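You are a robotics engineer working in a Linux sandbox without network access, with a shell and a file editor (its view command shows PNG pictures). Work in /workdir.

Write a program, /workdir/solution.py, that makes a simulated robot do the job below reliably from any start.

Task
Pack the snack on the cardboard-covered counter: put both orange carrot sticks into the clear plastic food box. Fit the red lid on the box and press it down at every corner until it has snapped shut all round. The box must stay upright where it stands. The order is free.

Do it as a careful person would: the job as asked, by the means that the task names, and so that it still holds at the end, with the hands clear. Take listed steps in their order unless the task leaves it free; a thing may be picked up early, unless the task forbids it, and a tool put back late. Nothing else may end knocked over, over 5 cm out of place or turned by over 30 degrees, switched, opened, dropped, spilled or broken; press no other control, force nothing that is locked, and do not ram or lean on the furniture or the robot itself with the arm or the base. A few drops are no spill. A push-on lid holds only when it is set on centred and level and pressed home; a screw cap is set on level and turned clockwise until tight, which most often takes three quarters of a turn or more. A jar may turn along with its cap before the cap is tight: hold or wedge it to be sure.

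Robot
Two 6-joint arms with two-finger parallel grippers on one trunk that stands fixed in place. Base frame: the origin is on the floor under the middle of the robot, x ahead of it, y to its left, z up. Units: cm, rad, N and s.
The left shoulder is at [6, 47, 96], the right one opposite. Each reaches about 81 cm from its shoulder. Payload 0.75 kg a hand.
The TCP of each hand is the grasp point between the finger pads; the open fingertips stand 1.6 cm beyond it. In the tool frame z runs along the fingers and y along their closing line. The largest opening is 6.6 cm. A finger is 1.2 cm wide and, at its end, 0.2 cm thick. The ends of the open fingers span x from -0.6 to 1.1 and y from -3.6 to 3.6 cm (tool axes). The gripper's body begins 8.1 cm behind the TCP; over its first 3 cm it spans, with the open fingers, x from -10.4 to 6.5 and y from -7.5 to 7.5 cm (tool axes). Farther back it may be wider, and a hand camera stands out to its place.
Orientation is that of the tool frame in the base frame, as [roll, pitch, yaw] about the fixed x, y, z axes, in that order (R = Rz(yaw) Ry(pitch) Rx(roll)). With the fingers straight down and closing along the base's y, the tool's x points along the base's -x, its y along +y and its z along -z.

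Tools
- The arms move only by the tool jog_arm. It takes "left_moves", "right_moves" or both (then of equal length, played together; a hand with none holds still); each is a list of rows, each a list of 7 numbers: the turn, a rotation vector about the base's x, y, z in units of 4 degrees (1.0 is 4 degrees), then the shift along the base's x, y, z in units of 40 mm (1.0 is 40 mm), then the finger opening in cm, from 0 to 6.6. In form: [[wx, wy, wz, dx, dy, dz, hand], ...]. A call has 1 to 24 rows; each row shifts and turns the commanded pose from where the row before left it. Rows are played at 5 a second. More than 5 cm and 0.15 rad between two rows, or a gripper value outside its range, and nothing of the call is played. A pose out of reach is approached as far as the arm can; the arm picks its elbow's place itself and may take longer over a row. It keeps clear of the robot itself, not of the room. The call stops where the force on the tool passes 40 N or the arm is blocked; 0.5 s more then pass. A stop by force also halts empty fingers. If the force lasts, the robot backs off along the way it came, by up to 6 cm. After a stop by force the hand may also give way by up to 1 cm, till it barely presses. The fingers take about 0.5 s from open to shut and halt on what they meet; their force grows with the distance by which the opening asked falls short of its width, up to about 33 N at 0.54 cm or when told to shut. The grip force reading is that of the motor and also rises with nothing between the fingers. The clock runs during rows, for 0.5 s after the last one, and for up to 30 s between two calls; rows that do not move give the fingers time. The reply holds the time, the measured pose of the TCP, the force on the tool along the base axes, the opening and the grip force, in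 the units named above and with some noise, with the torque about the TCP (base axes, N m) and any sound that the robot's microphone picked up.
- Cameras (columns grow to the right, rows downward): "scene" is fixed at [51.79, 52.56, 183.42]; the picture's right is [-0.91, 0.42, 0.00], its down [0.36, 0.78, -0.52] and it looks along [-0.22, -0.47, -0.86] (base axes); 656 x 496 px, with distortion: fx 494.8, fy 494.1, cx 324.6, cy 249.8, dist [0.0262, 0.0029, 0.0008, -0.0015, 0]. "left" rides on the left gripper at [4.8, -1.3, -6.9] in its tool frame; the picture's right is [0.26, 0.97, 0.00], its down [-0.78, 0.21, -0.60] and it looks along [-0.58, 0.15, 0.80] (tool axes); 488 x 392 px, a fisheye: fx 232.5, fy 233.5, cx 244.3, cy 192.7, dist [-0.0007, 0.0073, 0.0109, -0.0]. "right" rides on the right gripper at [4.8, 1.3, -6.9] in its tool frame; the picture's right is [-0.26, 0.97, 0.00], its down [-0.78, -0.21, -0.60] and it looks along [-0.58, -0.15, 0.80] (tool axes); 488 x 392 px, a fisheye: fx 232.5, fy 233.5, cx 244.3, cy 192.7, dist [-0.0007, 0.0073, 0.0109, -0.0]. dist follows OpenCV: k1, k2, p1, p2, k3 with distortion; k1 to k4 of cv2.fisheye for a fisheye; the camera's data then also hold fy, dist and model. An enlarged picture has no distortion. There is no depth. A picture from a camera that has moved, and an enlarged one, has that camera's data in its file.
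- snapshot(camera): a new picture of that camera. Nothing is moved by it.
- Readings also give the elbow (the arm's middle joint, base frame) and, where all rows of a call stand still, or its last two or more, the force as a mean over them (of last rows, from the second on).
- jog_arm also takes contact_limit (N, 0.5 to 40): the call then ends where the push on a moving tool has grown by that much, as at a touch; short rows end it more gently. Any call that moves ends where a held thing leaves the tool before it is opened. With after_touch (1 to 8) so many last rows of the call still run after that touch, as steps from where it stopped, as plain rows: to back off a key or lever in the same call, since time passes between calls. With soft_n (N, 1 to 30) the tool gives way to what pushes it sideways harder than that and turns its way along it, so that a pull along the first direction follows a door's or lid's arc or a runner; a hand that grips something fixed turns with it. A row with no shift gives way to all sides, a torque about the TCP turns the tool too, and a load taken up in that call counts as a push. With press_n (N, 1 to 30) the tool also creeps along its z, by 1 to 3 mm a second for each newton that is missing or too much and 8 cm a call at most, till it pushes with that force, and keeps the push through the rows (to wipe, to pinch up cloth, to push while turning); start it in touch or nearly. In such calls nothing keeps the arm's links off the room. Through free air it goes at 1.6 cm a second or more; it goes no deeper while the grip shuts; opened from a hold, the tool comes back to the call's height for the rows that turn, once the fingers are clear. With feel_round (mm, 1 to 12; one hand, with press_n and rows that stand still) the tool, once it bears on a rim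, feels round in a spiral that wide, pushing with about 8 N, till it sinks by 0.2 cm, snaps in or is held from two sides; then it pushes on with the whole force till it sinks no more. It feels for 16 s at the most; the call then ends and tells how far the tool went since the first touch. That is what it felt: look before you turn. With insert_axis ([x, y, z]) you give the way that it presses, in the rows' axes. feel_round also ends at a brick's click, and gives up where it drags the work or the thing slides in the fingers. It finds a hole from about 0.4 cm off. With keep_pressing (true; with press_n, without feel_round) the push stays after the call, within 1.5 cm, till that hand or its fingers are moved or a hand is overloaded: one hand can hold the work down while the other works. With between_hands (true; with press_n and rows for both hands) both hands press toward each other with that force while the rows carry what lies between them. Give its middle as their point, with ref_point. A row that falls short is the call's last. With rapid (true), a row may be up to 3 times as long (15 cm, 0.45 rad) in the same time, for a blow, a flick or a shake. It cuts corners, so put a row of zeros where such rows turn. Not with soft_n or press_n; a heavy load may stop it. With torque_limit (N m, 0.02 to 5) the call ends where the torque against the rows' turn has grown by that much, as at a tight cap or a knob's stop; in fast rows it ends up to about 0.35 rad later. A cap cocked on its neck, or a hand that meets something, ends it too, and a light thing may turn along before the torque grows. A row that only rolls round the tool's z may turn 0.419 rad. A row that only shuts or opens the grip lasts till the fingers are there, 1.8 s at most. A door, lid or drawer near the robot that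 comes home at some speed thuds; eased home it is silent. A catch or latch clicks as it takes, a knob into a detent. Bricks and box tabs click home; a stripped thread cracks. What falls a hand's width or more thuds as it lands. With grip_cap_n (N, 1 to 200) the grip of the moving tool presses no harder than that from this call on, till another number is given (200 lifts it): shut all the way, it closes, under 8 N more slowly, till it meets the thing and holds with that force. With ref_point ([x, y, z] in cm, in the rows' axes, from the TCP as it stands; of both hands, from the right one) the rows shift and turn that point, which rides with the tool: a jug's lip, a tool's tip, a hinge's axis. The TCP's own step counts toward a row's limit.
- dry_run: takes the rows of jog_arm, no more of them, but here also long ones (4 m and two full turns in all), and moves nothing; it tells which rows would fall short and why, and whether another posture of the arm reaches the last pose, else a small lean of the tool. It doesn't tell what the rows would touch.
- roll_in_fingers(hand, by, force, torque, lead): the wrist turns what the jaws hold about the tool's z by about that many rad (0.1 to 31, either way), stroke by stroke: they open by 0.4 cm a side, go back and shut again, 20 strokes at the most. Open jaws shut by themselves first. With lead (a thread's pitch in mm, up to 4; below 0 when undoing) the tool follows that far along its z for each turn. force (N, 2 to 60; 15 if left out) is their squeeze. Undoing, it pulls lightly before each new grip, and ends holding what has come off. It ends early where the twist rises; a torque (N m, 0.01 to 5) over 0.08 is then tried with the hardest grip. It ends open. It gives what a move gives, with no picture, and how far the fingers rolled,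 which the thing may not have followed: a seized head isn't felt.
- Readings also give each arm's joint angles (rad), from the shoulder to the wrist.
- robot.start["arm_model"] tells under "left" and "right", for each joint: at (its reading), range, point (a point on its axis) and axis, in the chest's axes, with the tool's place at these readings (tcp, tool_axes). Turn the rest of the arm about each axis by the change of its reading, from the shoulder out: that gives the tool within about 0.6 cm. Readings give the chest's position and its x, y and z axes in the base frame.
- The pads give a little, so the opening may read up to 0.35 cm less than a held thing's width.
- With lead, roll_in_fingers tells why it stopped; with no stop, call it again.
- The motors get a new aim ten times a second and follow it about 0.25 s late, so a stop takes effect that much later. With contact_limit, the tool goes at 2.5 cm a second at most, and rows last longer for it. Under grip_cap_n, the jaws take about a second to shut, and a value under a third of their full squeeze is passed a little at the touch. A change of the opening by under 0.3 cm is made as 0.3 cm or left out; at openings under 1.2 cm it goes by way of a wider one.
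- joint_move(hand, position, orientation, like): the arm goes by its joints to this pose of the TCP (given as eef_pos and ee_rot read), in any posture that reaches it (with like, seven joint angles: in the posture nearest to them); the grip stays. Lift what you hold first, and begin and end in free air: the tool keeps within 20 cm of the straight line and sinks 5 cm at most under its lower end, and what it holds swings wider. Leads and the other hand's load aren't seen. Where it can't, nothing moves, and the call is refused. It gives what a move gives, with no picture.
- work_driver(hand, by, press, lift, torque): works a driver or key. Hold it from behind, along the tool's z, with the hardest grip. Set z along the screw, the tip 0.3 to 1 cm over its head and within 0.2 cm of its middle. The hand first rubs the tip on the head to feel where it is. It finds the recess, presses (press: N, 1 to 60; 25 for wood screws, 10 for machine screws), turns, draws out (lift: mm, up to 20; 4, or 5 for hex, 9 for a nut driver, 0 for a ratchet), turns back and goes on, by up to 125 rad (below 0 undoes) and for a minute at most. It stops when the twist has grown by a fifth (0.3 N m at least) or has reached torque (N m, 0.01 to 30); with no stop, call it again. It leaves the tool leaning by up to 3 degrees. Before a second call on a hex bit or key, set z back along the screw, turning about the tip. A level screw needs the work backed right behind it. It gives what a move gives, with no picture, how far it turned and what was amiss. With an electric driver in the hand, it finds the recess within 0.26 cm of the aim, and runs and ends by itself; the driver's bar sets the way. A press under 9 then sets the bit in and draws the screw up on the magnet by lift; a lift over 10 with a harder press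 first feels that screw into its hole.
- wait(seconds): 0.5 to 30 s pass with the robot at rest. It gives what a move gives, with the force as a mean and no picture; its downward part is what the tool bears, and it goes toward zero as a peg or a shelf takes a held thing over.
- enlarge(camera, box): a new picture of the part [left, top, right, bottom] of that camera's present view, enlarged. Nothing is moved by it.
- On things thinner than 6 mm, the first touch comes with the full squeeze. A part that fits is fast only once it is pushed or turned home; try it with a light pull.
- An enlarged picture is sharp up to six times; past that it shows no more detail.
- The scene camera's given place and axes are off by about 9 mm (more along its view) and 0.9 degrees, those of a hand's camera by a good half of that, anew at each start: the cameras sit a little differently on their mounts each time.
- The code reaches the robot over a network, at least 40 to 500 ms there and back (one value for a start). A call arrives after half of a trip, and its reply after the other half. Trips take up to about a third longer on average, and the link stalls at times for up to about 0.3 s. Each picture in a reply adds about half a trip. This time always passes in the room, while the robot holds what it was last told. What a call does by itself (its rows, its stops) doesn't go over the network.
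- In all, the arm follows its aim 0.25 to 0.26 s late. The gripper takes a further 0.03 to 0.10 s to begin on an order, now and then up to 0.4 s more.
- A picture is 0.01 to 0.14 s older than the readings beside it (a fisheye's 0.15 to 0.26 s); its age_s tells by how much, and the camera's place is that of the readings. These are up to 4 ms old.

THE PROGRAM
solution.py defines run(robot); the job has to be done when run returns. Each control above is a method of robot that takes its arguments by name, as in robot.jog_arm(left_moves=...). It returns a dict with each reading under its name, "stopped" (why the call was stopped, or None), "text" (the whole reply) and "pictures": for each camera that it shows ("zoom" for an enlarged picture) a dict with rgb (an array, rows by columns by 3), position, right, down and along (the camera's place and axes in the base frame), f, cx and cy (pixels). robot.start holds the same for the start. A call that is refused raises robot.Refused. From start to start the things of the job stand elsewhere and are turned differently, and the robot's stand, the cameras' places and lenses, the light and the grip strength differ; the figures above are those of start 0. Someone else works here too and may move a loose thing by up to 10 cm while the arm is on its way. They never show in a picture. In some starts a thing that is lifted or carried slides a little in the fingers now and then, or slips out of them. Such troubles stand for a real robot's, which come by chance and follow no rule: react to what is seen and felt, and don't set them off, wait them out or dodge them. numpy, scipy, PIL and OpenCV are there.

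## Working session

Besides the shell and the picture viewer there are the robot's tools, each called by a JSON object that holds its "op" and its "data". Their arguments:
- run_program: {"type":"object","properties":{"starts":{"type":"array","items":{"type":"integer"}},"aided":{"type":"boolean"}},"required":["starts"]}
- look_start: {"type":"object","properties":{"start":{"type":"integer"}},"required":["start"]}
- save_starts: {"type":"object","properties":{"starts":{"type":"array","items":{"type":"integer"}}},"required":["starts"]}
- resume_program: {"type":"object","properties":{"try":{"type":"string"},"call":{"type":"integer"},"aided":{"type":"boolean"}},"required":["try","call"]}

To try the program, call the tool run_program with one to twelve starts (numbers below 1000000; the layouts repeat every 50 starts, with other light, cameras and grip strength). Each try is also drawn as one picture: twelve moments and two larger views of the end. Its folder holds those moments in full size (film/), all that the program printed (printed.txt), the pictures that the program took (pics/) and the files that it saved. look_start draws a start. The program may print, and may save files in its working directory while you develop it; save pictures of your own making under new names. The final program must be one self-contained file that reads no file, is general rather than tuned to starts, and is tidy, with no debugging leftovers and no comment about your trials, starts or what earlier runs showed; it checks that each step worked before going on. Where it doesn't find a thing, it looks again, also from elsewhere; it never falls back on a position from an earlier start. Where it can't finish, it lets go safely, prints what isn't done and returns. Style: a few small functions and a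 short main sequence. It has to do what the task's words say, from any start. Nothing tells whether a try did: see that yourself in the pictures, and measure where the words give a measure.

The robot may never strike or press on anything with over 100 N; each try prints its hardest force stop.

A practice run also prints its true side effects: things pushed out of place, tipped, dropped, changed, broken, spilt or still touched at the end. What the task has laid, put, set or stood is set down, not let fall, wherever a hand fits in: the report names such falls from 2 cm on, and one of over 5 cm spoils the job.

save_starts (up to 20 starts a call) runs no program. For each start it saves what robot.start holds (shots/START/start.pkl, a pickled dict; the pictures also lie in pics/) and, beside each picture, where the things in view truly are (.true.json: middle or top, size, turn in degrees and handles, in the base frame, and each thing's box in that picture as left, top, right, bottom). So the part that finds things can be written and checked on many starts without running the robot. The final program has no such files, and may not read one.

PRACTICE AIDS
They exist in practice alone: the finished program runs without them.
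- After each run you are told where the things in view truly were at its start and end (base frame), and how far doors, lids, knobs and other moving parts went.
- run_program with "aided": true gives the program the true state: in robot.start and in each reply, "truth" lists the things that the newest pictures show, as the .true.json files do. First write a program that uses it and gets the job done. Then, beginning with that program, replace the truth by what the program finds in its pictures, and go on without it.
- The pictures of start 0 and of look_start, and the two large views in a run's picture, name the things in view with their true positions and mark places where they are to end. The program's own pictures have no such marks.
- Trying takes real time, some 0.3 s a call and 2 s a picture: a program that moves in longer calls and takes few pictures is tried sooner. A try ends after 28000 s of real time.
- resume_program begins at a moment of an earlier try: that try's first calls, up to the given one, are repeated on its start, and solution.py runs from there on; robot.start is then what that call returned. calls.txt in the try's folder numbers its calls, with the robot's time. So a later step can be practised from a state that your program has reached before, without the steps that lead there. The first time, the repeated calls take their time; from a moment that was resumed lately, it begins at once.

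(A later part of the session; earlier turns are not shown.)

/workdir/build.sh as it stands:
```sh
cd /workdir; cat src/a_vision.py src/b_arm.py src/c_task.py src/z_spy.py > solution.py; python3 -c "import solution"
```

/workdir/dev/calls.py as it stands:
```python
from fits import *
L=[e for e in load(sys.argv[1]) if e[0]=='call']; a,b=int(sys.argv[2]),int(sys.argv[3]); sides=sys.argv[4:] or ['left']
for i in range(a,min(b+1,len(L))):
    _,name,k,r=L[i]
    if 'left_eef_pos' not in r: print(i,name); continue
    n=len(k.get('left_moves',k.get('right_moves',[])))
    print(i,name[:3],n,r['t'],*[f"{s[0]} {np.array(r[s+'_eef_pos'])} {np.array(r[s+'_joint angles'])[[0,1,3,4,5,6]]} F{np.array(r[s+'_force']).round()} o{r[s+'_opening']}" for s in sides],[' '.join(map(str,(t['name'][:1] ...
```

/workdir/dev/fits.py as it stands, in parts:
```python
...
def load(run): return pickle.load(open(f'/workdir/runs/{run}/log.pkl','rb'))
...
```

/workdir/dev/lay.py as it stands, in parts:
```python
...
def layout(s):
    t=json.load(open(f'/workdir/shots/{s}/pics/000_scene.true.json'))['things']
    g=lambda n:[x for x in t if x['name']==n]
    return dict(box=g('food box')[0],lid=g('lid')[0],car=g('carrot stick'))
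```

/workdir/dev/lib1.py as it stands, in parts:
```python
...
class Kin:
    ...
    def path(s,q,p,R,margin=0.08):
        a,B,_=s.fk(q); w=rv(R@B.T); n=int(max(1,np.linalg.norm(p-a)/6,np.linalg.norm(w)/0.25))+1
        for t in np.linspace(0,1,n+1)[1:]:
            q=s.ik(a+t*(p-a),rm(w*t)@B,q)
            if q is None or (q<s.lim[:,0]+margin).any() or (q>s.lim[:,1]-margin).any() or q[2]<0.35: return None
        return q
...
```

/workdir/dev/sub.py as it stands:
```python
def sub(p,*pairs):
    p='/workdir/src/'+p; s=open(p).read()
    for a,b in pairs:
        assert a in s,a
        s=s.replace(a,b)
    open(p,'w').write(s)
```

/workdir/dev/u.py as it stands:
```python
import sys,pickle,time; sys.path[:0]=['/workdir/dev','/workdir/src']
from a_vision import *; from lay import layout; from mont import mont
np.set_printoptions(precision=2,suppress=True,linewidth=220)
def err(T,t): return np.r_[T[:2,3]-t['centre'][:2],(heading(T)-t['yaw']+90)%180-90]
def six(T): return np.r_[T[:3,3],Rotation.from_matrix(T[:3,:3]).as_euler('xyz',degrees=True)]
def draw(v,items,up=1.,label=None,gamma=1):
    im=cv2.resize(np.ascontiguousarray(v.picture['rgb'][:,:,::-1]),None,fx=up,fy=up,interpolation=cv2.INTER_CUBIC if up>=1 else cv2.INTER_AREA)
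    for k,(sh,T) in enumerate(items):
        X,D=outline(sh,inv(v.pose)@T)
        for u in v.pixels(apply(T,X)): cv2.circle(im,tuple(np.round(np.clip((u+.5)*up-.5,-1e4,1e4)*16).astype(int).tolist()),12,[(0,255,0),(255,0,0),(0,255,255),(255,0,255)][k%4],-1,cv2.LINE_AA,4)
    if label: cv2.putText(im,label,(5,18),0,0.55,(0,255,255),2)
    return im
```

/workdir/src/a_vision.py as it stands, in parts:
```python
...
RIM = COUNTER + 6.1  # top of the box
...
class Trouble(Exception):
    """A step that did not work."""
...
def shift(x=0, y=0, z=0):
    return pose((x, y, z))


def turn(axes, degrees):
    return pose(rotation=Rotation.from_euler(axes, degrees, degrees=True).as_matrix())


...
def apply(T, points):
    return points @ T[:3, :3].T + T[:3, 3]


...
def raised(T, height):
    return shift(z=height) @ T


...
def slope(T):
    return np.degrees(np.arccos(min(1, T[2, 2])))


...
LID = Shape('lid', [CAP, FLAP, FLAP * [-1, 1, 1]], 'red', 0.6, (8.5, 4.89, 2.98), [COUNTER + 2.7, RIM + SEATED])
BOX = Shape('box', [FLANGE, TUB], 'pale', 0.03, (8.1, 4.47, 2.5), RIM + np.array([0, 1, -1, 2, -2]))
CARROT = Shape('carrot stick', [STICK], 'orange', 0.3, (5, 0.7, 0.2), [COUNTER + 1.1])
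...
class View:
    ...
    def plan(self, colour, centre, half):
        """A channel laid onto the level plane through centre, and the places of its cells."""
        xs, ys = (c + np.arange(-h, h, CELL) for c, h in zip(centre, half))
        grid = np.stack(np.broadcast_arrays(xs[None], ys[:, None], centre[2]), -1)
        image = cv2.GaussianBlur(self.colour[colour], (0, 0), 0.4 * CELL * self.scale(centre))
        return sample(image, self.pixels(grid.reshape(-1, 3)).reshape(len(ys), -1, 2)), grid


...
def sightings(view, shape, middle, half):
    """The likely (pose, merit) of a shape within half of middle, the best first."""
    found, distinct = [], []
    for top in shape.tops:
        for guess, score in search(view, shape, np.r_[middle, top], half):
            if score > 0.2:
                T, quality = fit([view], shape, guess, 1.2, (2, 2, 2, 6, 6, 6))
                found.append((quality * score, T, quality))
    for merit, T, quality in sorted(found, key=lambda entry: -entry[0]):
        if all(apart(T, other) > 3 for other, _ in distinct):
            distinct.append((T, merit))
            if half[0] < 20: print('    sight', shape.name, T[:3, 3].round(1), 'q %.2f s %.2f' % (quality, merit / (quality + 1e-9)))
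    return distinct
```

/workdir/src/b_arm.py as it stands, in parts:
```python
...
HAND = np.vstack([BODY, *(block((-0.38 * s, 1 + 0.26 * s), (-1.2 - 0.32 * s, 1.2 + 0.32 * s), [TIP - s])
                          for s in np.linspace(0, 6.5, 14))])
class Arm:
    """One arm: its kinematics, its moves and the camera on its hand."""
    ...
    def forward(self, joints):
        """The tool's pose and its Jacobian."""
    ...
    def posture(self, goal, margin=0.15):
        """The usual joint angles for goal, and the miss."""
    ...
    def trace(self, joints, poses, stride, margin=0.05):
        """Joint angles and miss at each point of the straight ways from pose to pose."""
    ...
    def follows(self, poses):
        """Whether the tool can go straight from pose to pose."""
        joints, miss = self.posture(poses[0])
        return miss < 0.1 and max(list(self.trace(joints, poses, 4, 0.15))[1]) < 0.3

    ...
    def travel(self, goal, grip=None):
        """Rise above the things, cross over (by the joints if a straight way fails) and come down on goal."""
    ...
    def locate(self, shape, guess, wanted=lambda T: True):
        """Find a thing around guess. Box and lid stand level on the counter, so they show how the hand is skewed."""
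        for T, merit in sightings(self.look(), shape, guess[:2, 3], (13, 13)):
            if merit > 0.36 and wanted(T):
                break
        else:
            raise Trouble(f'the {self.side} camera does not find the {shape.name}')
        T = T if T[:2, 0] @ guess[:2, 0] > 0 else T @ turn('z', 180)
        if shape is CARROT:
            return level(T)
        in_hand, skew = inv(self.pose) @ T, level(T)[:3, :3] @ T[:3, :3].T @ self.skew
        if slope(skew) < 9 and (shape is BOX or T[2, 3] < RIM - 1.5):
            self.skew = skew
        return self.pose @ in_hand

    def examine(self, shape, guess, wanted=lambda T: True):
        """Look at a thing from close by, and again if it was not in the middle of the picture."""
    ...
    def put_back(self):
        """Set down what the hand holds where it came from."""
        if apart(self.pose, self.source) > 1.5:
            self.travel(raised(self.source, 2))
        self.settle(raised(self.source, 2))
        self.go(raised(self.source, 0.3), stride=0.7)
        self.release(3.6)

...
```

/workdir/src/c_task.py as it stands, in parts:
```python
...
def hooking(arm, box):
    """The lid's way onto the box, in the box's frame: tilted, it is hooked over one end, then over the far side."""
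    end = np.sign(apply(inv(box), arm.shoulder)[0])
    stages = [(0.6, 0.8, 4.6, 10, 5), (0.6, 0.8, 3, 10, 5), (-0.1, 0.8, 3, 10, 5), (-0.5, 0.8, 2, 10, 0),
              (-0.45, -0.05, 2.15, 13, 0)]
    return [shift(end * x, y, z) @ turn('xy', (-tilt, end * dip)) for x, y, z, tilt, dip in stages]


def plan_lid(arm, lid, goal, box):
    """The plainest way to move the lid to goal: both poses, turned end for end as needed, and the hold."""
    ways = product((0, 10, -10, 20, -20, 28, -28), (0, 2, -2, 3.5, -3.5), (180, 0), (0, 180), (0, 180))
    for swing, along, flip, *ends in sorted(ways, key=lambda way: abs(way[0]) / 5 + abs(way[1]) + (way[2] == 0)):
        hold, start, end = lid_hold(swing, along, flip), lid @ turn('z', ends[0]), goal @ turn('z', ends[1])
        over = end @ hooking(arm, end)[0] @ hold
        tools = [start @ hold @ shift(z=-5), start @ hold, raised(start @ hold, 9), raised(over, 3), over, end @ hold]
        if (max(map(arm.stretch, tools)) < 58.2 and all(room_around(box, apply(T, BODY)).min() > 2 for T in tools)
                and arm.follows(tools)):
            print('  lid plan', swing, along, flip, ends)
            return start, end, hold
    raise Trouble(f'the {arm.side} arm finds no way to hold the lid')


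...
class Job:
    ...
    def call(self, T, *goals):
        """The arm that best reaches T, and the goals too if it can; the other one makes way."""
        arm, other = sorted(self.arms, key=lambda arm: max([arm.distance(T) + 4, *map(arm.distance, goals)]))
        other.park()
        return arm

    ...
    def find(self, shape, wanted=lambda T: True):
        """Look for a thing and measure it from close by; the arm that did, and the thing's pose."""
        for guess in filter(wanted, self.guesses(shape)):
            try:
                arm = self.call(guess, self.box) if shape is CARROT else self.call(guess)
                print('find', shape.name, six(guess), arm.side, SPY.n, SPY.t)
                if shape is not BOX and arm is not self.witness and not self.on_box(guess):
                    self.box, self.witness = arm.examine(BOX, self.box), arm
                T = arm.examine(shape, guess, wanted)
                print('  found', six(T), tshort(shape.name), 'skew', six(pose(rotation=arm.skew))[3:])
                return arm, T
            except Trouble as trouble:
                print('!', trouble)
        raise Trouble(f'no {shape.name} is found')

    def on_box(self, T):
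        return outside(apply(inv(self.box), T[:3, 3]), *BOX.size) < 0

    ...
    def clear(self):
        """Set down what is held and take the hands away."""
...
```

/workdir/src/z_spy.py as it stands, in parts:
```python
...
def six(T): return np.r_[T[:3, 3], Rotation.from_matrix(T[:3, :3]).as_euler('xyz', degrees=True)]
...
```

```bash
cd /workdir/dev; cat > t33.py <<'E'
from fits import *
R=pickle.load(open('/tmp/t32.pkl','rb'))
def good(T,t): e=err(T,t); return norm(e[:2])<2.6 and abs(e[2])<8 and abs(T[2,3]-RIM)<1.6 and slope(T)<8
def ev(f,show=0):
    rows=[]
    for run,n,t,P,c in R:
        if t['tilt']>5: continue
        g=[f(*x) for x in c if good(x[0],t)]; b=[(f(*x),six(x[0])[2:5],x[1:]) for x in c if not good(x[0],t)]
        b=max(b,key=lambda x:x[0],default=(0,0,0))
        rows.append((max(g,default=0),b[0],run,n,b[1],b[2],max([x for x in c if good(x[0],t)],key=lambda x:f(*x),default=(0,0,0,0))[1:]))
    G=np.array([r[0] for r in rows]); B=np.array([r[1] for r in rows])
    print('no good',(G==0).sum(),'wrong wins',((B>G)&(G>0)).sum(),'good low',np.sort(G[G>0])[:12].round(2),'bad high',np.sort(B)[::-1][:14].round(2))
    if show:
        for r in sorted(rows,key=lambda r:r[0]-r[1])[:show]: print('%.2f %.2f'%r[:2],*r[2:5],np.array(r[5]),np.array(r[6]))
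ev(lambda T,q,s,iv:q*s,24)
ev(lambda T,q,s,iv:q*s/(1+(slope(T)/12)**2))
ev(lambda T,q,s,iv:q*s**.5/(1+(slope(T)/12)**2))
ev(lambda T,q,s,iv:q*q*s/(1+(slope(T)/12)**2))
ev(lambda T,q,s,iv:q/(1+(slope(T)/12)**2))
ev(lambda T,q,s,iv:q*max(iv,.4)**.5/(1+(slope(T)/12)**2))
ev(lambda T,q,s,iv:q*s**.5*(slope(T)<9))
ev(lambda T,q,s,iv:q*s**.5*(slope(T)<9)*(abs(T[2,3]-RIM)<2.2))
E
python3 t33.py
```

```text
no good 7 wrong wins 2 good low [0.22 0.23 0.24 0.26 0.31 0.31 0.31 0.32 0.32 0.32 0.33 0.33] bad high [0.87 0.84 0.72 0.7  0.68 0.66 0.64 0.64 0.63 0.6  0.59 0.54 0.53 0.52]
0.00 0.87 017_start10 109 [96.73  7.77 -2.5 ] [1.   0.87 0.91] [0 0 0]
0.00 0.84 018_start10 110 [96.82  7.91 -2.66] [0.98 0.86 0.9 ] [0 0 0]
0.00 0.72 017_start4 100 [96.75 -6.33 -6.34] [0.84 0.85 1.  ] [0 0 0]
0.00 0.70 019_start8 173 [ 97.72  -1.32 -10.74] [0.99 0.71 0.88] [0 0 0]
0.00 0.60 018_start2 203 [96.47 10.33 -1.2 ] [0.99 0.6  0.86] [0 0 0]
0.00 0.53 019_start8 91 [98.36 -7.99 -4.13] [0.96 0.56 0.83] [0 0 0]
0.23 0.68 019_start2 216 [95.98  2.71 -2.31] [0.81 0.84 0.95] [0.55 0.42 0.99]
0.00 0.19 019_start22 410 [96.78 11.25 -1.55] [0.64 0.3  0.51] [0 0 0]
0.46 0.64 020_start8 77 [ 94.91 -13.18   1.94] [1.   0.64 0.79] [1.01 0.45 0.53]
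0.24 0.23 017_start2 289 [94.83 -1.11  6.74] [0.61 0.38 0.25] [0.66 0.36 0.25]
0.22 0.21 019_start8 32 [99.36 -0.35 -1.76] [0.66 0.31 0.49] [0.67 0.33 0.34]
0.67 0.59 020_start13 162 [96.52 -7.19 -5.  ] [0.81 0.73 0.84] [1.07 0.63 0.7 ]
0.26 0.15 020_start9 131 [97.51 -1.29 -6.54] [0.3  0.5  0.94] [0.66 0.4  0.67]
0.34 0.22 019_start22 92 [96.85  0.32  1.2 ] [0.59 0.37 0.58] [0.93 0.36 0.51]
0.32 0.20 019_start22 198 [96.76  0.56  4.45] [0.55 0.37 0.58] [0.89 0.37 0.51]
0.52 0.39 020_start22 91 [95.96 -3.51 -0.91] [0.89 0.44 0.67] [1.03 0.51 0.59]
0.47 0.34 018_start10 38 [96.3   7.93 -2.22] [0.66 0.52 0.71] [0.93 0.5  0.68]
0.31 0.18 019_start8 154 [97.23  0.69  3.14] [0.72 0.25 0.5 ] [0.93 0.34 0.34]
0.31 0.18 019_start22 357 [ 96.32 -10.71  -1.67] [0.53 0.34 0.53] [0.89 0.35 0.51]
0.31 0.17 019_start22 252 [96.75  0.67  3.05] [0.52 0.33 0.57] [0.95 0.33 0.46]
0.34 0.20 019_start22 39 [96.75  0.87  2.8 ] [0.54 0.37 0.61] [0.95 0.36 0.5 ]
0.34 0.19 019_start8 117 [97.17  1.09  2.72] [0.77 0.25 0.51] [1.03 0.33 0.33]
0.50 0.35 017_start10 38 [96.04  8.52 -2.31] [0.63 0.56 0.71] [0.94 0.53 0.69]
0.32 0.16 019_start22 144 [ 96.34 -10.13  -1.7 ] [0.48 0.34 0.53] [0.89 0.36 0.51]
no good 7 wrong wins 1 good low [0.22 0.22 0.23 0.24 0.26 0.31 0.31 0.31 0.31 0.31 0.32 0.33] bad high [0.63 0.6  0.57 0.5  0.48 0.46 0.43 0.43 0.42 0.42 0.39 0.39 0.37 0.36]
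no good 7 wrong wins 1 good low [0.33 0.38 0.38 0.38 0.4  0.46 0.49 0.52 0.52 0.52 0.53 0.53] bad high [0.68 0.64 0.61 0.58 0.57 0.54 0.52 0.5  0.48 0.48 0.46 0.46 0.45 0.45]
no good 7 wrong wins 1 good low [0.12 0.14 0.15 0.16 0.21 0.24 0.24 0.27 0.28 0.28 0.28 0.28] bad high [0.6  0.56 0.51 0.39 0.39 0.35 0.34 0.33 0.33 0.33 0.32 0.31 0.31 0.29]
no good 7 wrong wins 1 good low [0.51 0.59 0.6  0.63 0.64 0.66 0.69 0.72 0.75 0.75 0.75 0.77] bad high [0.83 0.82 0.74 0.74 0.72 0.71 0.69 0.67 0.66 0.65 0.65 0.65 0.64 0.64]
no good 7 wrong wins 2 good low [0.4  0.42 0.49 0.51 0.53 0.54 0.58 0.58 0.6  0.61 0.63 0.63] bad high [0.72 0.67 0.66 0.64 0.64 0.63 0.61 0.6  0.57 0.56 0.56 0.55 0.52 0.52]
no good 7 wrong wins 1 good low [0.36 0.38 0.39 0.42 0.5  0.51 0.52 0.52 0.53 0.53 0.53 0.54] bad high [0.93 0.91 0.78 0.74 0.71 0.7  0.69 0.68 0.63 0.6  0.59 0.59 0.56 0.56]
no good 7 wrong wins 1 good low [0.36 0.38 0.39 0.42 0.5  0.51 0.52 0.52 0.53 0.53 0.53 0.54] bad high [0.93 0.91 0.78 0.74 0.71 0.7  0.69 0.68 0.63 0.59 0.59 0.56 0.56 0.54]
```

```bash
cd /workdir; for r in runs/019_* runs/020_* runs/018_*; do echo $r; grep -A40 "^  box \[" $r/out.txt | grep "see \|goal\|^!" | sed 's/  */ /g; s/\[ /[/g; s/ \]/]/g' | awk '/goal/{g=$0; next} {print substr(g,7,14), "|", $0; g=""}' | grep -v "^0.6 0.8 4\|^-0.6 0.8 4\|^.\?.\?0.6 0.8" | cut -c1-120 | head -9; done
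```

```text
runs/019_start1
 | ! the box is no longer where it was 246 509.2
 |  see [-0.78 -0.38 4.61 -12.35 -3.33 0.84] 0.78 true [2.2 0.16 5.] 6 tilt 11 296
 | ! the box is no longer where it was 296 630.9
 |  see [-1.03 -0.25 5.13 -9.35 -3.64 0.79] 0.85 true [2.18 0.41 5.2] 5 tilt 10 345
 | ! the box is no longer where it was 345 749.7
 | ! Not done: the carrot sticks are in the box, but the lid is not shut.
 | ! end 360 794.2
runs/019_start13
 | ! the box is no longer where it was 218 420.9
 |  see [-0.17 0.2 5.83 -8.58 -4.2 -0.7] 0.90 true [-0.1 0.17 5.7] -1 tilt 10 273
[0.1 0.8 3. -1 |  see [0.12 0.86 2.99 -10.37 -4.81 0.24] 0.88 true [-0.02 0.81 2.8] 0 tilt 12 286
[0.5 0.8 1.9 - |  see [0.69 0.91 2.25 -9.52 -0.03 0.31] 0.86 true [0.12 0.77 2.1] 0 tilt 10 289
[0.45 -0.3 1.7 |  see [0.46 -0.32 1.63 -9.95 0.14 -0.05] 0.97 true [0.03 0.14 1.5] 0 tilt 10 292
 |  see [0.45 -0.65 1.03 0.51 0.11 -0.06] 0.99 true [0. -0. 0.9] 0 tilt 0 295
 | ! end 355 642.3
runs/019_start2
 |  see [0.5 0.75 2.91 -10.02 4.99 0.15] 0.93 true [-0.4 -0.59 2.7] 0 tilt 11 252
[-0.1 0.8 3. - |  see [-0.03 0.88 3.05 -9.99 4.99 0.11] 0.94 true [-0.06 -0.73 2.9] 0 tilt 11 255
[-0.5 0.8 1.9  |  see [-0.5 0.83 1.92 -9.98 -0.31 -0.12] 0.91 true [0.13 -0.69 1.7] -1 tilt 10 258
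[-0.45 -0.3 1. |  see [-0.49 -0.3 1.68 -9.95 0.14 -0.26] 0.90 true [0.04 -0.2 1.5] 0 tilt 10 261
 |  see [-0.43 -1.52 1.07 0.18 0.12 -0.6] 0.98 true [0.1 0.02 0.9] 0 tilt 0 264
 | ! end 325 530.0
runs/019_start20
[-0.1 0.8 3. - |  see [0.16 0.82 2.79 -9.89 4.63 -0.01] 0.92 true [0.39 0.7 2.5] 0 tilt 10 156
[-0.5 0.8 1.9  |  see [-0.42 0.8 1.73 -9.72 -0.21 0.17] 0.87 true [-0.1 0.75 1.5] 0 tilt 10 159
[-0.45 -0.3 1. |  see [-0.45 -0.35 1.7 -10.22 -0.07 -0.33] 0.91 true [-0.02 0.22 1.5] -1 tilt 10 162
 |  see [-0.48 -0.52 1.11 -0.44 0.46 0.77] 0.98 true [-0.09 -0.05 0.9] 0 tilt 0 165
 | ! end 221 356.4
runs/019_start22
runs/019_start8
 |  see [-0.5 0.72 2.97 -10.08 -4.78 -0.3] 0.91 true [0.34 -0.64 2.9] 0 tilt 11 225
[0.1 0.8 3. -1 |  see [0.17 0.69 3.02 -9.91 -5.13 -0.09] 0.93 true [0.07 -0.64 2.9] 1 tilt 11 228
[0.5 0.8 1.9 - |  see [0.43 0.8 1.89 -10.25 -0.59 0.44] 0.94 true [0.07 -0.78 1.8] 1 tilt 10 231
[0.45 -0.3 1.7 |  see [0.43 -0.22 1.73 -9.86 -0.06 0.21] 0.95 true [0.07 -0.21 1.6] 0 tilt 10 234
 |  see [0.46 -0.6 0.93 0.03 -0.11 0.1] 0.98 true [0. -0. 0.9] 0 tilt 0 237
 | ! end 301 630.2
runs/020_start1
[0.1 0.8 3. -1 |  see [0.18 0.9 3.02 -9.86 -5.13 0.21] 0.91 true [0.14 -0.84 2.9] 1 tilt 12 152
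[0.5 0.8 2. -1 |  see [0.51 0.83 2.06 -9.99 -0.38 0.21] 0.95 true [-0.05 -0.8 1.9] 1 tilt 11 155
[0.45 -0.05 2. |  see [0.53 0.06 2.33 -12.54 0.35 -0.19] 0.92 true [0. -0.51 2.3] 1 tilt 13 158
 |  see [0.52 0.09 1.46 -9.16 0.22 -0.02] 0.99 true [-0.1 -0.49 1.4] 1 tilt 10 161
 | ! the lid does not sit level on the box 161 295.0
 | ! the lid did not sit right 186 336.0
 |  see [-1.28 0.38 4.91 -12.09 -4.75 0.42] 0.87 true [1.26 -0.35 4.7] 1 tilt 13 232
[0.1 0.8 3. -1 |  see [0.03 0.97 2.83 -10.35 -5.05 0.01] 0.97 true [0.1 -1.04 2.8] 1 tilt 12 245
[0.5 0.8 2. -1 |  see [0.47 0.78 2.02 -9.88 0.07 0.13] 0.97 true [-0.05 -0.8 1.9] 1 tilt 10 248
runs/020_start13
[0.1 0.8 3. -1 |  see [0.14 0.84 2.95 -10.17 -4.68 0.42] 0.88 true [-0.08 0.6 2.7] 0 tilt 12 232
[0.5 0.8 2. -1 |  see [0.53 0.87 1.92 -10.19 -0.08 0.72] 0.94 true [-0.01 0.73 1.7] 0 tilt 11 235
[0.45 -0.05 2. |  see [0.47 -0.18 1.88 -13.17 0.43 0.3] 0.94 true [0.04 0.54 1.6] 1 tilt 14 238
 |  see [0.59 -0.31 1.61 -9.43 0.24 -1.55] 0.99 true [0.06 0.76 1.3] 0 tilt 10 241
 | ! the lid does not sit level on the box 241 428.9
 | ! the lid did not sit right 268 471.9
 | ! the right arm was stopped: stopped in row 4 (right hand): the held thing left the tool; the commanded pose is now t
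 |  see [0.02 0.18 6.44 -8.86 -4.74 -1.08] 0.88 true [0.19 0.07 6.2] -2 tilt 10 315
[0.1 0.8 3. -1 |  see [0.18 0.83 2.95 -10.4 -4.81 -0.04] 0.87 true [-0.12 0.6 2.7] 1 tilt 12 328
runs/020_start22
[-0.1 0.8 3. - |  see [-0.21 0.85 3.02 -9.98 5.07 0.22] 0.91 true [-0.1 -0.63 2.9] 0 tilt 11 160
[-0.5 0.8 2. - |  see [-0.45 0.86 1.89 -10.23 -0.28 -0.11] 0.84 true [0.04 -0.5 1.8] 0 tilt 10 163
[-0.45 -0.05 2 |  see [-0.56 0.02 2.73 -11.26 0.31 0.1] 0.86 true [-0.07 -0.07 2.6] 1 tilt 11 166
 |  see [-0.6 -0.24 1.06 -0.46 0.26 -1.03] 0.96 true [-0. 0. 0.9] 0 tilt 0 169
 | ! end 228 436.4
runs/020_start26
runs/020_start8
[0.1 0.8 3. -1 |  see [0.17 0.79 2.92 -9.94 -4.8 0.16] 0.89 true [0.07 -0.78 2.8] 1 tilt 12 199
[0.5 0.8 2. -1 |  see [0.56 0.74 2.17 -10.3 -0.25 -0.01] 0.91 true [-0.07 -0.64 2.] 1 tilt 11 202
[0.45 -0.05 2. |  see [0.5 -0.08 1.92 -12.9 0.29 -0.02] 0.94 true [-0. -0.28 1.8] 0 tilt 13 205
 |  see [0.49 -0.18 1.54 -8.56 -0.04 0.3] 0.95 true [-0. -0.28 1.4] 0 tilt 9 208
 | ! the lid does not sit level on the box 208 438.1
 | ! the left arm finds no way to hold the lid 215 461.1
 | ! the left arm finds no way to hold the lid 220 475.4
 | ! Not done: the carrot sticks are in the box, but the lid is not shut.
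 | ! end 221 481.7
runs/020_start9
runs/018_start10
[0.5 0.45 4.6  |  see [0.4 0.29 4.66 -9.89 5.07 0.07] 0.91 true [0.2 -0.01 4.6] -1 tilt 11 149
[0.5 0.45 3. - |  see [0.55 0.25 2.85 -9.19 4. -0.49] 0.93 true [0.4 -0.03 2.8] -1 tilt 10 154
 |  see [0.7 0.39 3.06 -9.44 4.33 -0.46] 0.91 true [0.51 0.06 3.] -1 tilt 10 159
 |  see [0.55 0.54 3.1 -9.92 4.76 -0.06] 0.93 true [0.42 0.27 3.] -1 tilt 11 164
[-0.35 0.45 3. |  see [-0.4 0.44 3.12 -9.97 5.02 0.04] 0.93 true [0.01 0.2 3.] 0 tilt 11 167
[-0.2 0.45 2.1 |  see [-0.36 0.33 2.03 -8.84 0.67 0.89] 0.92 true [0.11 0.19 1.9] 0 tilt 9 170
[-0.15 -0.3 1. |  see [-0.15 -0.19 1.95 -9.28 1.12 0.46] 0.88 true [0.11 0.19 1.8] 0 tilt 9 173
 |  see [-0.25 -0.56 0.95 -0.36 0.18 0.84] 1.00 true [0. 0. 0.9] 0 tilt 0 176
 | ! end 233 359.9
runs/018_start2
[0.5 0.45 4.6  |  see [0.72 0.42 4.04 -10.45 4.98 -0.38] 0.93 true [-0.58 -0.24 3.9] -1 tilt 11 144
[0.5 0.45 3. - |  see [0.54 0.31 3.06 -9.78 5.01 0.05] 0.94 true [-0.49 -0.13 2.8] 0 tilt 11 147
[-0.35 0.45 3. |  see [-0.28 0.6 2.9 -10.12 4.65 -0.06] 0.93 true [-0.07 -0.41 2.7] 0 tilt 11 150
[-0.2 0.45 2.1 |  see [-0.29 0.32 2.54 -9.57 0.73 -0.03] 0.91 true [-0.19 -0.11 2.3] 0 tilt 9 153
[-0.15 -0.3 1. |  see [-0.28 -0.37 2.29 -7.02 1.63 -0.08] 0.91 true [-0.1 -0.01 2.1] 0 tilt 7 156
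 |  see [-0.17 -0.6 1.47 -0.11 4.33 0.13] 0.97 true [-0.11 0.09 1.3] 0 tilt 4 159
 | ! the lid does not sit level on the box 159 235.7
 | ! the lid did not sit right 186 271.2
 |  see [0.38 -2.85 4.28 2.39 1.55 -1.31] 0.89 true [-0.34 2.78 4.] -1 tilt 3 234
runs/018_start20
[0.5 0.45 4.6  |  see [0.42 0.42 4.9 -9.87 4.93 -0.24] 0.89 true [0.3 0.1 4.8] 0 tilt 11 143
[0.5 0.45 3. - |  see [0.6 0.56 2.93 -10.02 4.95 -0.22] 0.92 true [0.49 0.35 2.9] 0 tilt 11 148
[-0.35 0.45 3. |  see [-0.43 0.36 3.11 -10.32 5.2 0.24] 0.88 true [0.11 0.2 3.] -1 tilt 11 151
[-0.2 0.45 2.1 |  see [-0.34 0.56 2.6 -8.41 3.52 1.54] 0.91 true [0.29 0.45 2.4] 0 tilt 9 154
[-0.15 -0.3 1. |  see [-0.44 -0.08 2.05 -5.48 7.35 6.1] 0.93 true [0.31 0.06 1.8] -1 tilt 9 157
 | ! the lid has caught on the box 157 241.3
 |  see [0.62 0.98 5.03 -9.86 6.22 -0.2] 0.89 true [0.37 0.78 4.9] 0 tilt 11 201
[0.5 0.45 4.6  |  see [0.29 0.66 4.56 -10.28 5.19 -0.1] 0.92 true [0.2 0.46 4.3] 0 tilt 11 206
[0.5 0.45 3. - |  see [0.55 0.48 3. -9.72 5.05 -0.26] 0.91 true [0.39 0.33 2.9] 0 tilt 11 209
runs/018_start4
[-0.5 0.45 4.6 |  see [-0.52 0.36 4.38 -10.62 -5.17 0.49] 0.87 true [0.38 -0.24 4.3] 0 tilt 11 144
[-0.5 0.45 3.  |  see [-0.52 0.46 2.94 -10.22 -4.99 0.2] 0.92 true [0.34 -0.38 2.8] 0 tilt 11 146
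[0.35 0.45 3.  |  see [0.43 0.46 2.72 -10.03 -5.12 -0.16] 0.93 true [0.13 -0.39 2.6] 1 tilt 11 149
[0.2 0.45 2.1  |  see [0.43 0.32 1.98 -9.99 -1. -0.83] 0.93 true [0.07 -0.31 1.8] 0 tilt 9 152
[0.15 -0.3 1.7 |  see [0.21 -0.43 1.88 -8.81 -1.6 -0.19] 0.89 true [0.11 -0.17 1.7] 1 tilt 9 155
 |  see [0.31 -0.76 1.02 -0.09 -0.42 -1.07] 0.95 true [-0.08 -0.05 0.9] 0 tilt 0 158
 | ! end 230 389.4
```

```bash
cd /workdir/dev; python3 calls.py 020_start13 267 278 right | cut -c1-250; cat t19.py; cat t31.py | head -30; cat fake.py
```

```text
267 wai 0 471.9 r [ 45.38 -15.04 103.16] [ 0.53  0.14  1.65  0.57  0.82 -2.55] F[  2.   1. -10.] o1.9 ['f 47.7 -10.8 94.5 -20 0', 'l 47.8 -10.5 102.1 -20 4'] 
268 snapshot
269 jog 2 473.5 r [ 45.39 -15.05 105.25] [ 0.53  0.13  1.59  0.54  0.87 -2.5 ] F[  0.   1. -10.] o1.9 ['f 47.7 -10.8 94.5 -20 0', 'l 47.8 -10.5 104.2 -20 4'] 
270 jog 20 478.3 r [ 35.25 -26.93  96.91] [ 0.98 -0.18  2.33 -1.09  0.84  0.13] F[-0.  1.  7.] o1.9 ['f 47.7 -10.8 94.5 -20 0', 'l 40.4 -28.1 95.9 -92 2'] 
271 jog 2 479.4 r [ 35.32 -26.61  95.85] [ 0.97 -0.15  2.35 -1.11  0.8   0.17] F[-1.  2.  8.] o1.9 ['f 47.7 -10.8 94.5 -20 0', 'l 40.6 -27.7 94.8 -91 1'] 
272 jog 2 480.6 r [ 35.44 -26.71  96.12] [ 0.96 -0.17  2.35 -1.1   0.78  0.16] F[ 6. 12. -4.] o1.9 ['f 47.7 -10.8 94.5 -20 0', 'l 40.7 -27.9 95.0 -92 2'] 
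273 jog 2 481.7 r [ 35.45 -26.78  95.79] [ 0.96 -0.16  2.35 -1.1   0.78  0.16] F[-2. -2.  5.] o1.9 ['f 47.7 -10.8 94.5 -20 0', 'l 40.7 -27.9 94.7 -92 1'] 
274 jog 2 482.8 r [ 35.45 -26.84  95.92] [ 0.96 -0.16  2.35 -1.11  0.8   0.17] F[ 9.  8. -7.] o1.9 ['f 47.7 -10.8 94.5 -20 0', 'l 40.7 -28.0 94.9 -92 1'] 
275 jog 4 484.8 r [ 35.45 -26.71  94.76] [ 0.96 -0.13  2.37 -1.15  0.77  0.23] F[1. 1. 1.] o0.0 ['f 47.7 -10.8 94.5 -20 0', 'l 42.6 -28.1 93.3 -94 0'] stopped in row 4 (right hand): the held thing left the tool; the commanded pose is now the measured
276 jog 4 486.3 r [ 32.53 -26.75  97.49] [ 1.06 -0.24  2.37 -1.03  0.9   0.14] F[  2.   1. -11.] o0.0 ['f 47.7 -10.8 94.5 -20 0', 'l 42.6 -28.1 93.3 -94 0'] 
277 jog 3 487.6 r [ 32.65 -26.54 102.85] [ 1.07 -0.32  2.24 -0.91  1.01 -0.07] F[  2.   1. -10.] o0.0 ['f 47.7 -10.8 94.5 -20 0', 'l 42.6 -28.1 93.3 -94 0'] 
278 jog 24 493.2 r [ 19.96 -46.78 114.49] [ 0.07 -0.85  1.96 -0.04  1.74  0.07] F[ 4.  2. -8.] o6.6 ['f 47.7 -10.8 94.5 -20 0', 'l 42.6 -28.1 93.3 -94 0'] 
import sys,pickle,time; sys.path[:0]=['/tmp','/workdir/dev']
from plan import *; from lay import layout
import plan
np.set_printoptions(precision=1,suppress=True,linewidth=220)
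class R: start=pickle.load(open('/workdir/shots/0/start.pkl','rb'))
L,Rr=Arm(R,'left'),Arm(R,'right')
def tp(t,top): return shift(*t['centre'][:2],top)@turn('z',t['yaw'])
out=[]
plan.print=lambda *a: out.append(a)
for s in range(40):
    l=layout(s); box=tp(l['box'],RIM); out.clear()
    if sys.argv[1]=='c':
      r=[]
      for k,c in enumerate(l['car']):
        try:
            h,laid=plan_stick(L,tp(c,92.6),box,k); r.append('%.1f/%.0f'%((laid@shift(z=-.55))[2,3]-FLOOR-.55, slope(tp(c,92.6)@h@DOWN)))
        except Trouble as e: r.append('FAIL')
      print(s,*r,end=' | ')
    else:
        try: plan_lid(Rr,tp(l['lid'],94.2),box,box); print(s,*out[0][1:4],end=' | ')
        except Trouble as e: print(s,'FAIL',end=' | ')
import sys,pickle,time; sys.path[:0]=['/tmp','/workdir/dev']
from plan import *; from lay import layout
np.set_printoptions(precision=2,suppress=True,linewidth=220)
class R: start=pickle.load(open('/workdir/shots/0/start.pkl','rb'))
arm=Arm(R,'right'); print(arm.limits.T)
def tp(t,top): return shift(*t['centre'][:2],top)@turn('z',t['yaw'])
for s in (1,9,12,13,22,37):
    l=layout(s); box=tp(l['box'],RIM); lid=tp(l['lid'],94.2)@turn('z',0)
    print(s,box[:2,3],heading(box).round()%180,lid[:2,3])
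    if (lid@lid_hold(0,0,0))[0,2]<0: lid=lid@turn('z',180)
    for e in (0,180):
        hold=lid_hold(0,0,180); end=box@turn('z',e); over=end@hooking(arm,end)[0]@hold
        tools=[lid@hold@shift(z=-5),lid@hold,raised(lid@hold,9),raised(over,3),over,end@hold]
        if max(map(arm.stretch,tools))>62: continue
        keep=arm.limits.copy(); arm.limits[5]=-9,9
        path,m=arm.trace(arm.posture(tools[0])[0],tools,4,.15); path=np.array(path); arm.limits=keep
        print('   ',e,'str %.1f'%max(map(arm.stretch,tools)),'miss %.1f'%max(m),path.min(0),path.max(0),'room %.1f'%min(room_around(box,apply(T,BODY)).min() for T in tools))
"""kinematic stand-in, only to catch coding errors"""
import pickle,sys,json,numpy as np,os,time
sys.path.insert(0,'/workdir')
import solution as S
class Fake:
    class Refused(Exception): pass
    def __init__(s,n):
        s.start=pickle.load(open(f'/workdir/shots/{n}/start.pkl','rb')); s.start['truth']=s.T=json.load(open(f'/workdir/shots/{n}/pics/000_scene.true.json'))['things']; s.r=dict(s.start); s.r['t']=0
        if hasattr(S,'Spy'): S.Spy(s)
        s.A={k:S.Arm(s,k) for k in('left','right')}; s.shut=0
        for A in s.A.values(): A.limits[[2,4],0]=.03,-1.8
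    def jog_arm(s,**k):
        s.r=dict(s.r); s.r['text']='heard: snap' if 'press_n' in k else ''; s.r['t']+=.5
        for side,A in s.A.items():
            for row in k.get(side+'_moves',[]):
                v=np.r_[np.array(row[3:6])*4,np.radians(row[:3])*4]; assert np.linalg.norm(v[:3])<5 and np.linalg.norm(v[3:])<.15; s.r['t']+=.2
                A.reading=S.moved(A.reading,v); A.joints,m=A.solve(A.reading,A.joints,0)
                if m>1: print('! miss',m,A.joints)
                s.shut+=row[6]==2.1 and s.r[side+'_opening']<2
                s.r[side+'_eef_pos']=A.reading[:3,3]; s.r[side+'_ee_rot']=S.Rotation.from_matrix(A.reading[:3,:3]).as_euler('xyz'); s.r[side+'_joint angles']=np.insert(A.joints,2,0); s.r[side+'_opening']=max(row[6],1.1 if s.shut<2 else 1.9)
        return s.r
    def snapshot(s,**k): return dict(pictures=s.start['pictures'],text='')
    def enlarge(s,**k): return dict(pictures=dict(zoom=s.start['pictures']['scene']),text='')
    def wait(s,**k): return s.r
if __name__=='__main__':
    os.chdir('/tmp'); F=Fake(int(sys.argv[1]))
    def sight(v,sh,mid,half):
        L=[t for t in F.T if t['name']=={'box':'food box'}.get(sh.name,sh.name)]
        if sh is S.CARROT: L=L[F.shut:]
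        return [(S.shift(*t['centre'][:2],t['centre'][2]+t['size'][2]/2)@S.turn('z',t['yaw']),.9) for t in L] if not(sh is S.LID and abs(mid[1]-L[0]['centre'][1])>10 and half[0]<20) else [(S.shift(*mid,98.4)@S.turn('z',[t for t in F.T if t['name']=='food box'][0]['yaw']),.9)]
    S.sightings=sight; S.sticks_in=lambda v,b:F.shut
    if hasattr(S,'_fit'): S._fit=lambda v,sh,g,r,d:(g,1.)
    else: S.fit=lambda v,sh,g,r,d=0:(g,1.)
    t=time.time(); S.run(F); o=open('out.txt').read(); print(o[o.index('Traceback'):] if 'Traceback' in o else '',time.time()-t)
```

```bash
cd /workdir/dev; python3 - <<'E'
from sub import sub
sub('a_vision.py',("found.append((quality * score, T, quality))","found.append((quality * score / (1 + (slope(T) / 12) ** 2), T, quality))"))
sub('b_arm.py',("merit > 0.36","merit > 0.28"),("self.go(raised(self.source, 0.3), stride=0.7)","self.go(raised(self.source, 0.6), stride=0.7)"),
("""            self.skew = skew
        return""","""            self.skew = skew
        elif shape is BOX:
            raise Trouble('the box does not seem to stand level')
        return"""))
sub('c_task.py',("(-0.45, -0.05, 2.15, 13, 0)","(-0.45, -0.35, 1.9, 8, 0)"),
("""    ways = product((0, 10, -10, 20, -20, 28, -28), (0, 2, -2, 3.5, -3.5), (180, 0), (0, 180), (0, 180))
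    for swing, along, flip, *ends in sorted(ways, key=lambda way: abs(way[0]) / 5 + abs(way[1]) + (way[2] == 0)):
""","""    ways = product((0, 10, -10, 20, -20, 28, -28), (0, 2, -2, 3.5, -3.5), (180, 0), (0, 180), (0, 180))
    ways = sorted(ways, key=lambda way: abs(way[0]) / 5 + abs(way[1]) + (way[2] == 0))
    for straight, (swing, along, flip, *ends) in product((True, False), ways):
"""),
("and arm.follows(tools)):","and all(map(arm.follows, [tools] if straight else [tools[:3], tools[3:]]))):"),
("print('  lid plan', swing, along, flip, ends)","print('  lid plan', swing, along, flip, ends, straight)"),
("arm = self.call(guess, self.box) if shape is CARROT else self.call(guess)",
 "goal = guess if shape is BOX else self.lid_spot if self.on_box(guess) else self.box\n                arm = self.call(guess, guess if goal is None else goal)"))
E
cat > t34.py <<'E'
import sys,pickle,time; sys.path[:0]=['/tmp','/workdir/dev']
from plan import *; from lay import layout
import plan
np.set_printoptions(precision=1,suppress=True,linewidth=220)
class R: start=pickle.load(open('/workdir/shots/0/start.pkl','rb'))
A=Arm(R,'right')
def tp(t,top): return shift(*t['centre'][:2],top)@turn('z',t['yaw'])
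out=[]; plan.print=lambda *a: out.append(a); rng=np.random.default_rng(int(sys.argv[1]))
for s in range(40):
    l=layout(s); out.clear(); e=turn('z',rng.normal()*3.5); A.skew=turn('xy',rng.normal(size=2)*2.2)[:3,:3]
    box=shift(*rng.normal(size=2)*.6,0)@tp(l['box'],RIM)@e; lid=shift(*rng.normal(size=2)*.6,0)@tp(l['lid'],94.2)@e; t=time.time()
    try: st,en,hold=plan_lid(A,lid,box,box); print(s,*out[0][1:4],'' if out[0][-1] else 'SPLIT','%.0fs'%(time.time()-t),end=' | ')
    except Trouble as e: print(s,'FAIL',end=' | '); continue
    if not out[0][-1]:
        A.hull=np.vstack([HAND,apply(inv(hold),np.vstack(LID.parts))]); A.reading=A.forward(A.posture(raised(st@hold,4))[0])[0]; A.joints=A.posture(raised(st@hold,4))[0]
        G=[]
        def go(*g,stride=3):
            p,m=A.trace(A.joints,[A.pose,*g],stride); G.extend(p); A.joints=p[-1]; A.reading=A.forward(p[-1])[0]; print('miss %.1f'%max(m),end=' ')
        A.go=go; A.travel(en@raised(hooking(A,en)[0],1.4)@hold); P=np.array([apply(A.forward(q)[0],A.hull) for q in G]); print(len(G),P.min((0,1)),P.max((0,1)),G[0],G[-1]); A.hull=HAND
E
cd ..; cat src/a_vision.py src/b_arm.py src/c_task.py > /tmp/plan.py; export OMP_NUM_THREADS=1; cd dev; (python3 t34.py 1 > /tmp/o1 & python3 t34.py 2 > /tmp/o2; wait); cat /tmp/o1; echo; cat /tmp/o2
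```

```text
0 0 -2 180  0s | 1 -28 3.5 0  2s | 2 0 0 180  0s | 3 0 0 180  0s | 4 0 2 180  0s | 5 0 2 180  0s | 6 0 0 180  0s | 7 0 0 180  0s | 8 28 0 180  0s | 9 -28 0 0  1s | 10 0 0 180  0s | 11 0 0 180  0s | 12 -28 0 0  1s | 13 28 2 0  1s | 14 -20 0 0  1s | 15 0 0 180  0s | 16 -28 0 0  2s | 17 0 2 180  0s | 18 0 0 180  0s | 19 -20 0 0  1s | 20 28 2 180  0s | 21 0 0 180  0s | 22 28 0 180  0s | 23 0 0 180  0s | 24 0 0 180  0s | 25 0 0 180  0s | 26 -28 0 180  1s | 27 0 0 180  0s | 28 -28 0 0  1s | 29 -28 3.5 0  2s | 30 0 0 180  0s | 31 -10 0 180  0s | 32 28 0 180  0s | 33 0 0 180  0s | 34 0 0 180  0s | 35 10 2 180  0s | 36 0 0 180  0s | 37 -28 0 180  1s | 38 -28 0 180  1s | 39 0 2 180  0s | 
0 0 -2 180  0s | 1 FAIL | 2 0 0 180  0s | 3 0 0 180  0s | 4 10 0 180  0s | 5 0 2 180  0s | 6 0 0 180  0s | 7 0 0 180  0s | 8 28 0 180  0s | 9 FAIL | 10 0 0 180  0s | 11 0 0 180  0s | 12 -20 0 0  1s | 13 -10 0 180  0s | 14 -20 0 0  1s | 15 0 0 180  0s | 16 -20 0 0  1s | 17 0 2 180  0s | 18 0 0 180  0s | 19 -20 0 0  1s | 20 28 2 180  0s | 21 0 0 180  0s | 22 28 0 180  0s | 23 0 0 180  0s | 24 0 0 180  0s | 25 0 0 180  0s | 26 -28 0 0  1s | 27 0 0 180  0s | 28 -20 0 0  1s | 29 -28 0 0  1s | 30 0 0 180  0s | 31 0 0 180  0s | 32 20 2 180  0s | 33 0 0 180  0s | 34 0 0 180  0s | 35 20 0 180  0s | 36 0 0 180  0s | 37 -28 0 0  1s | 38 -28 0 180  1s | 39 0 0 180  0s | 
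```

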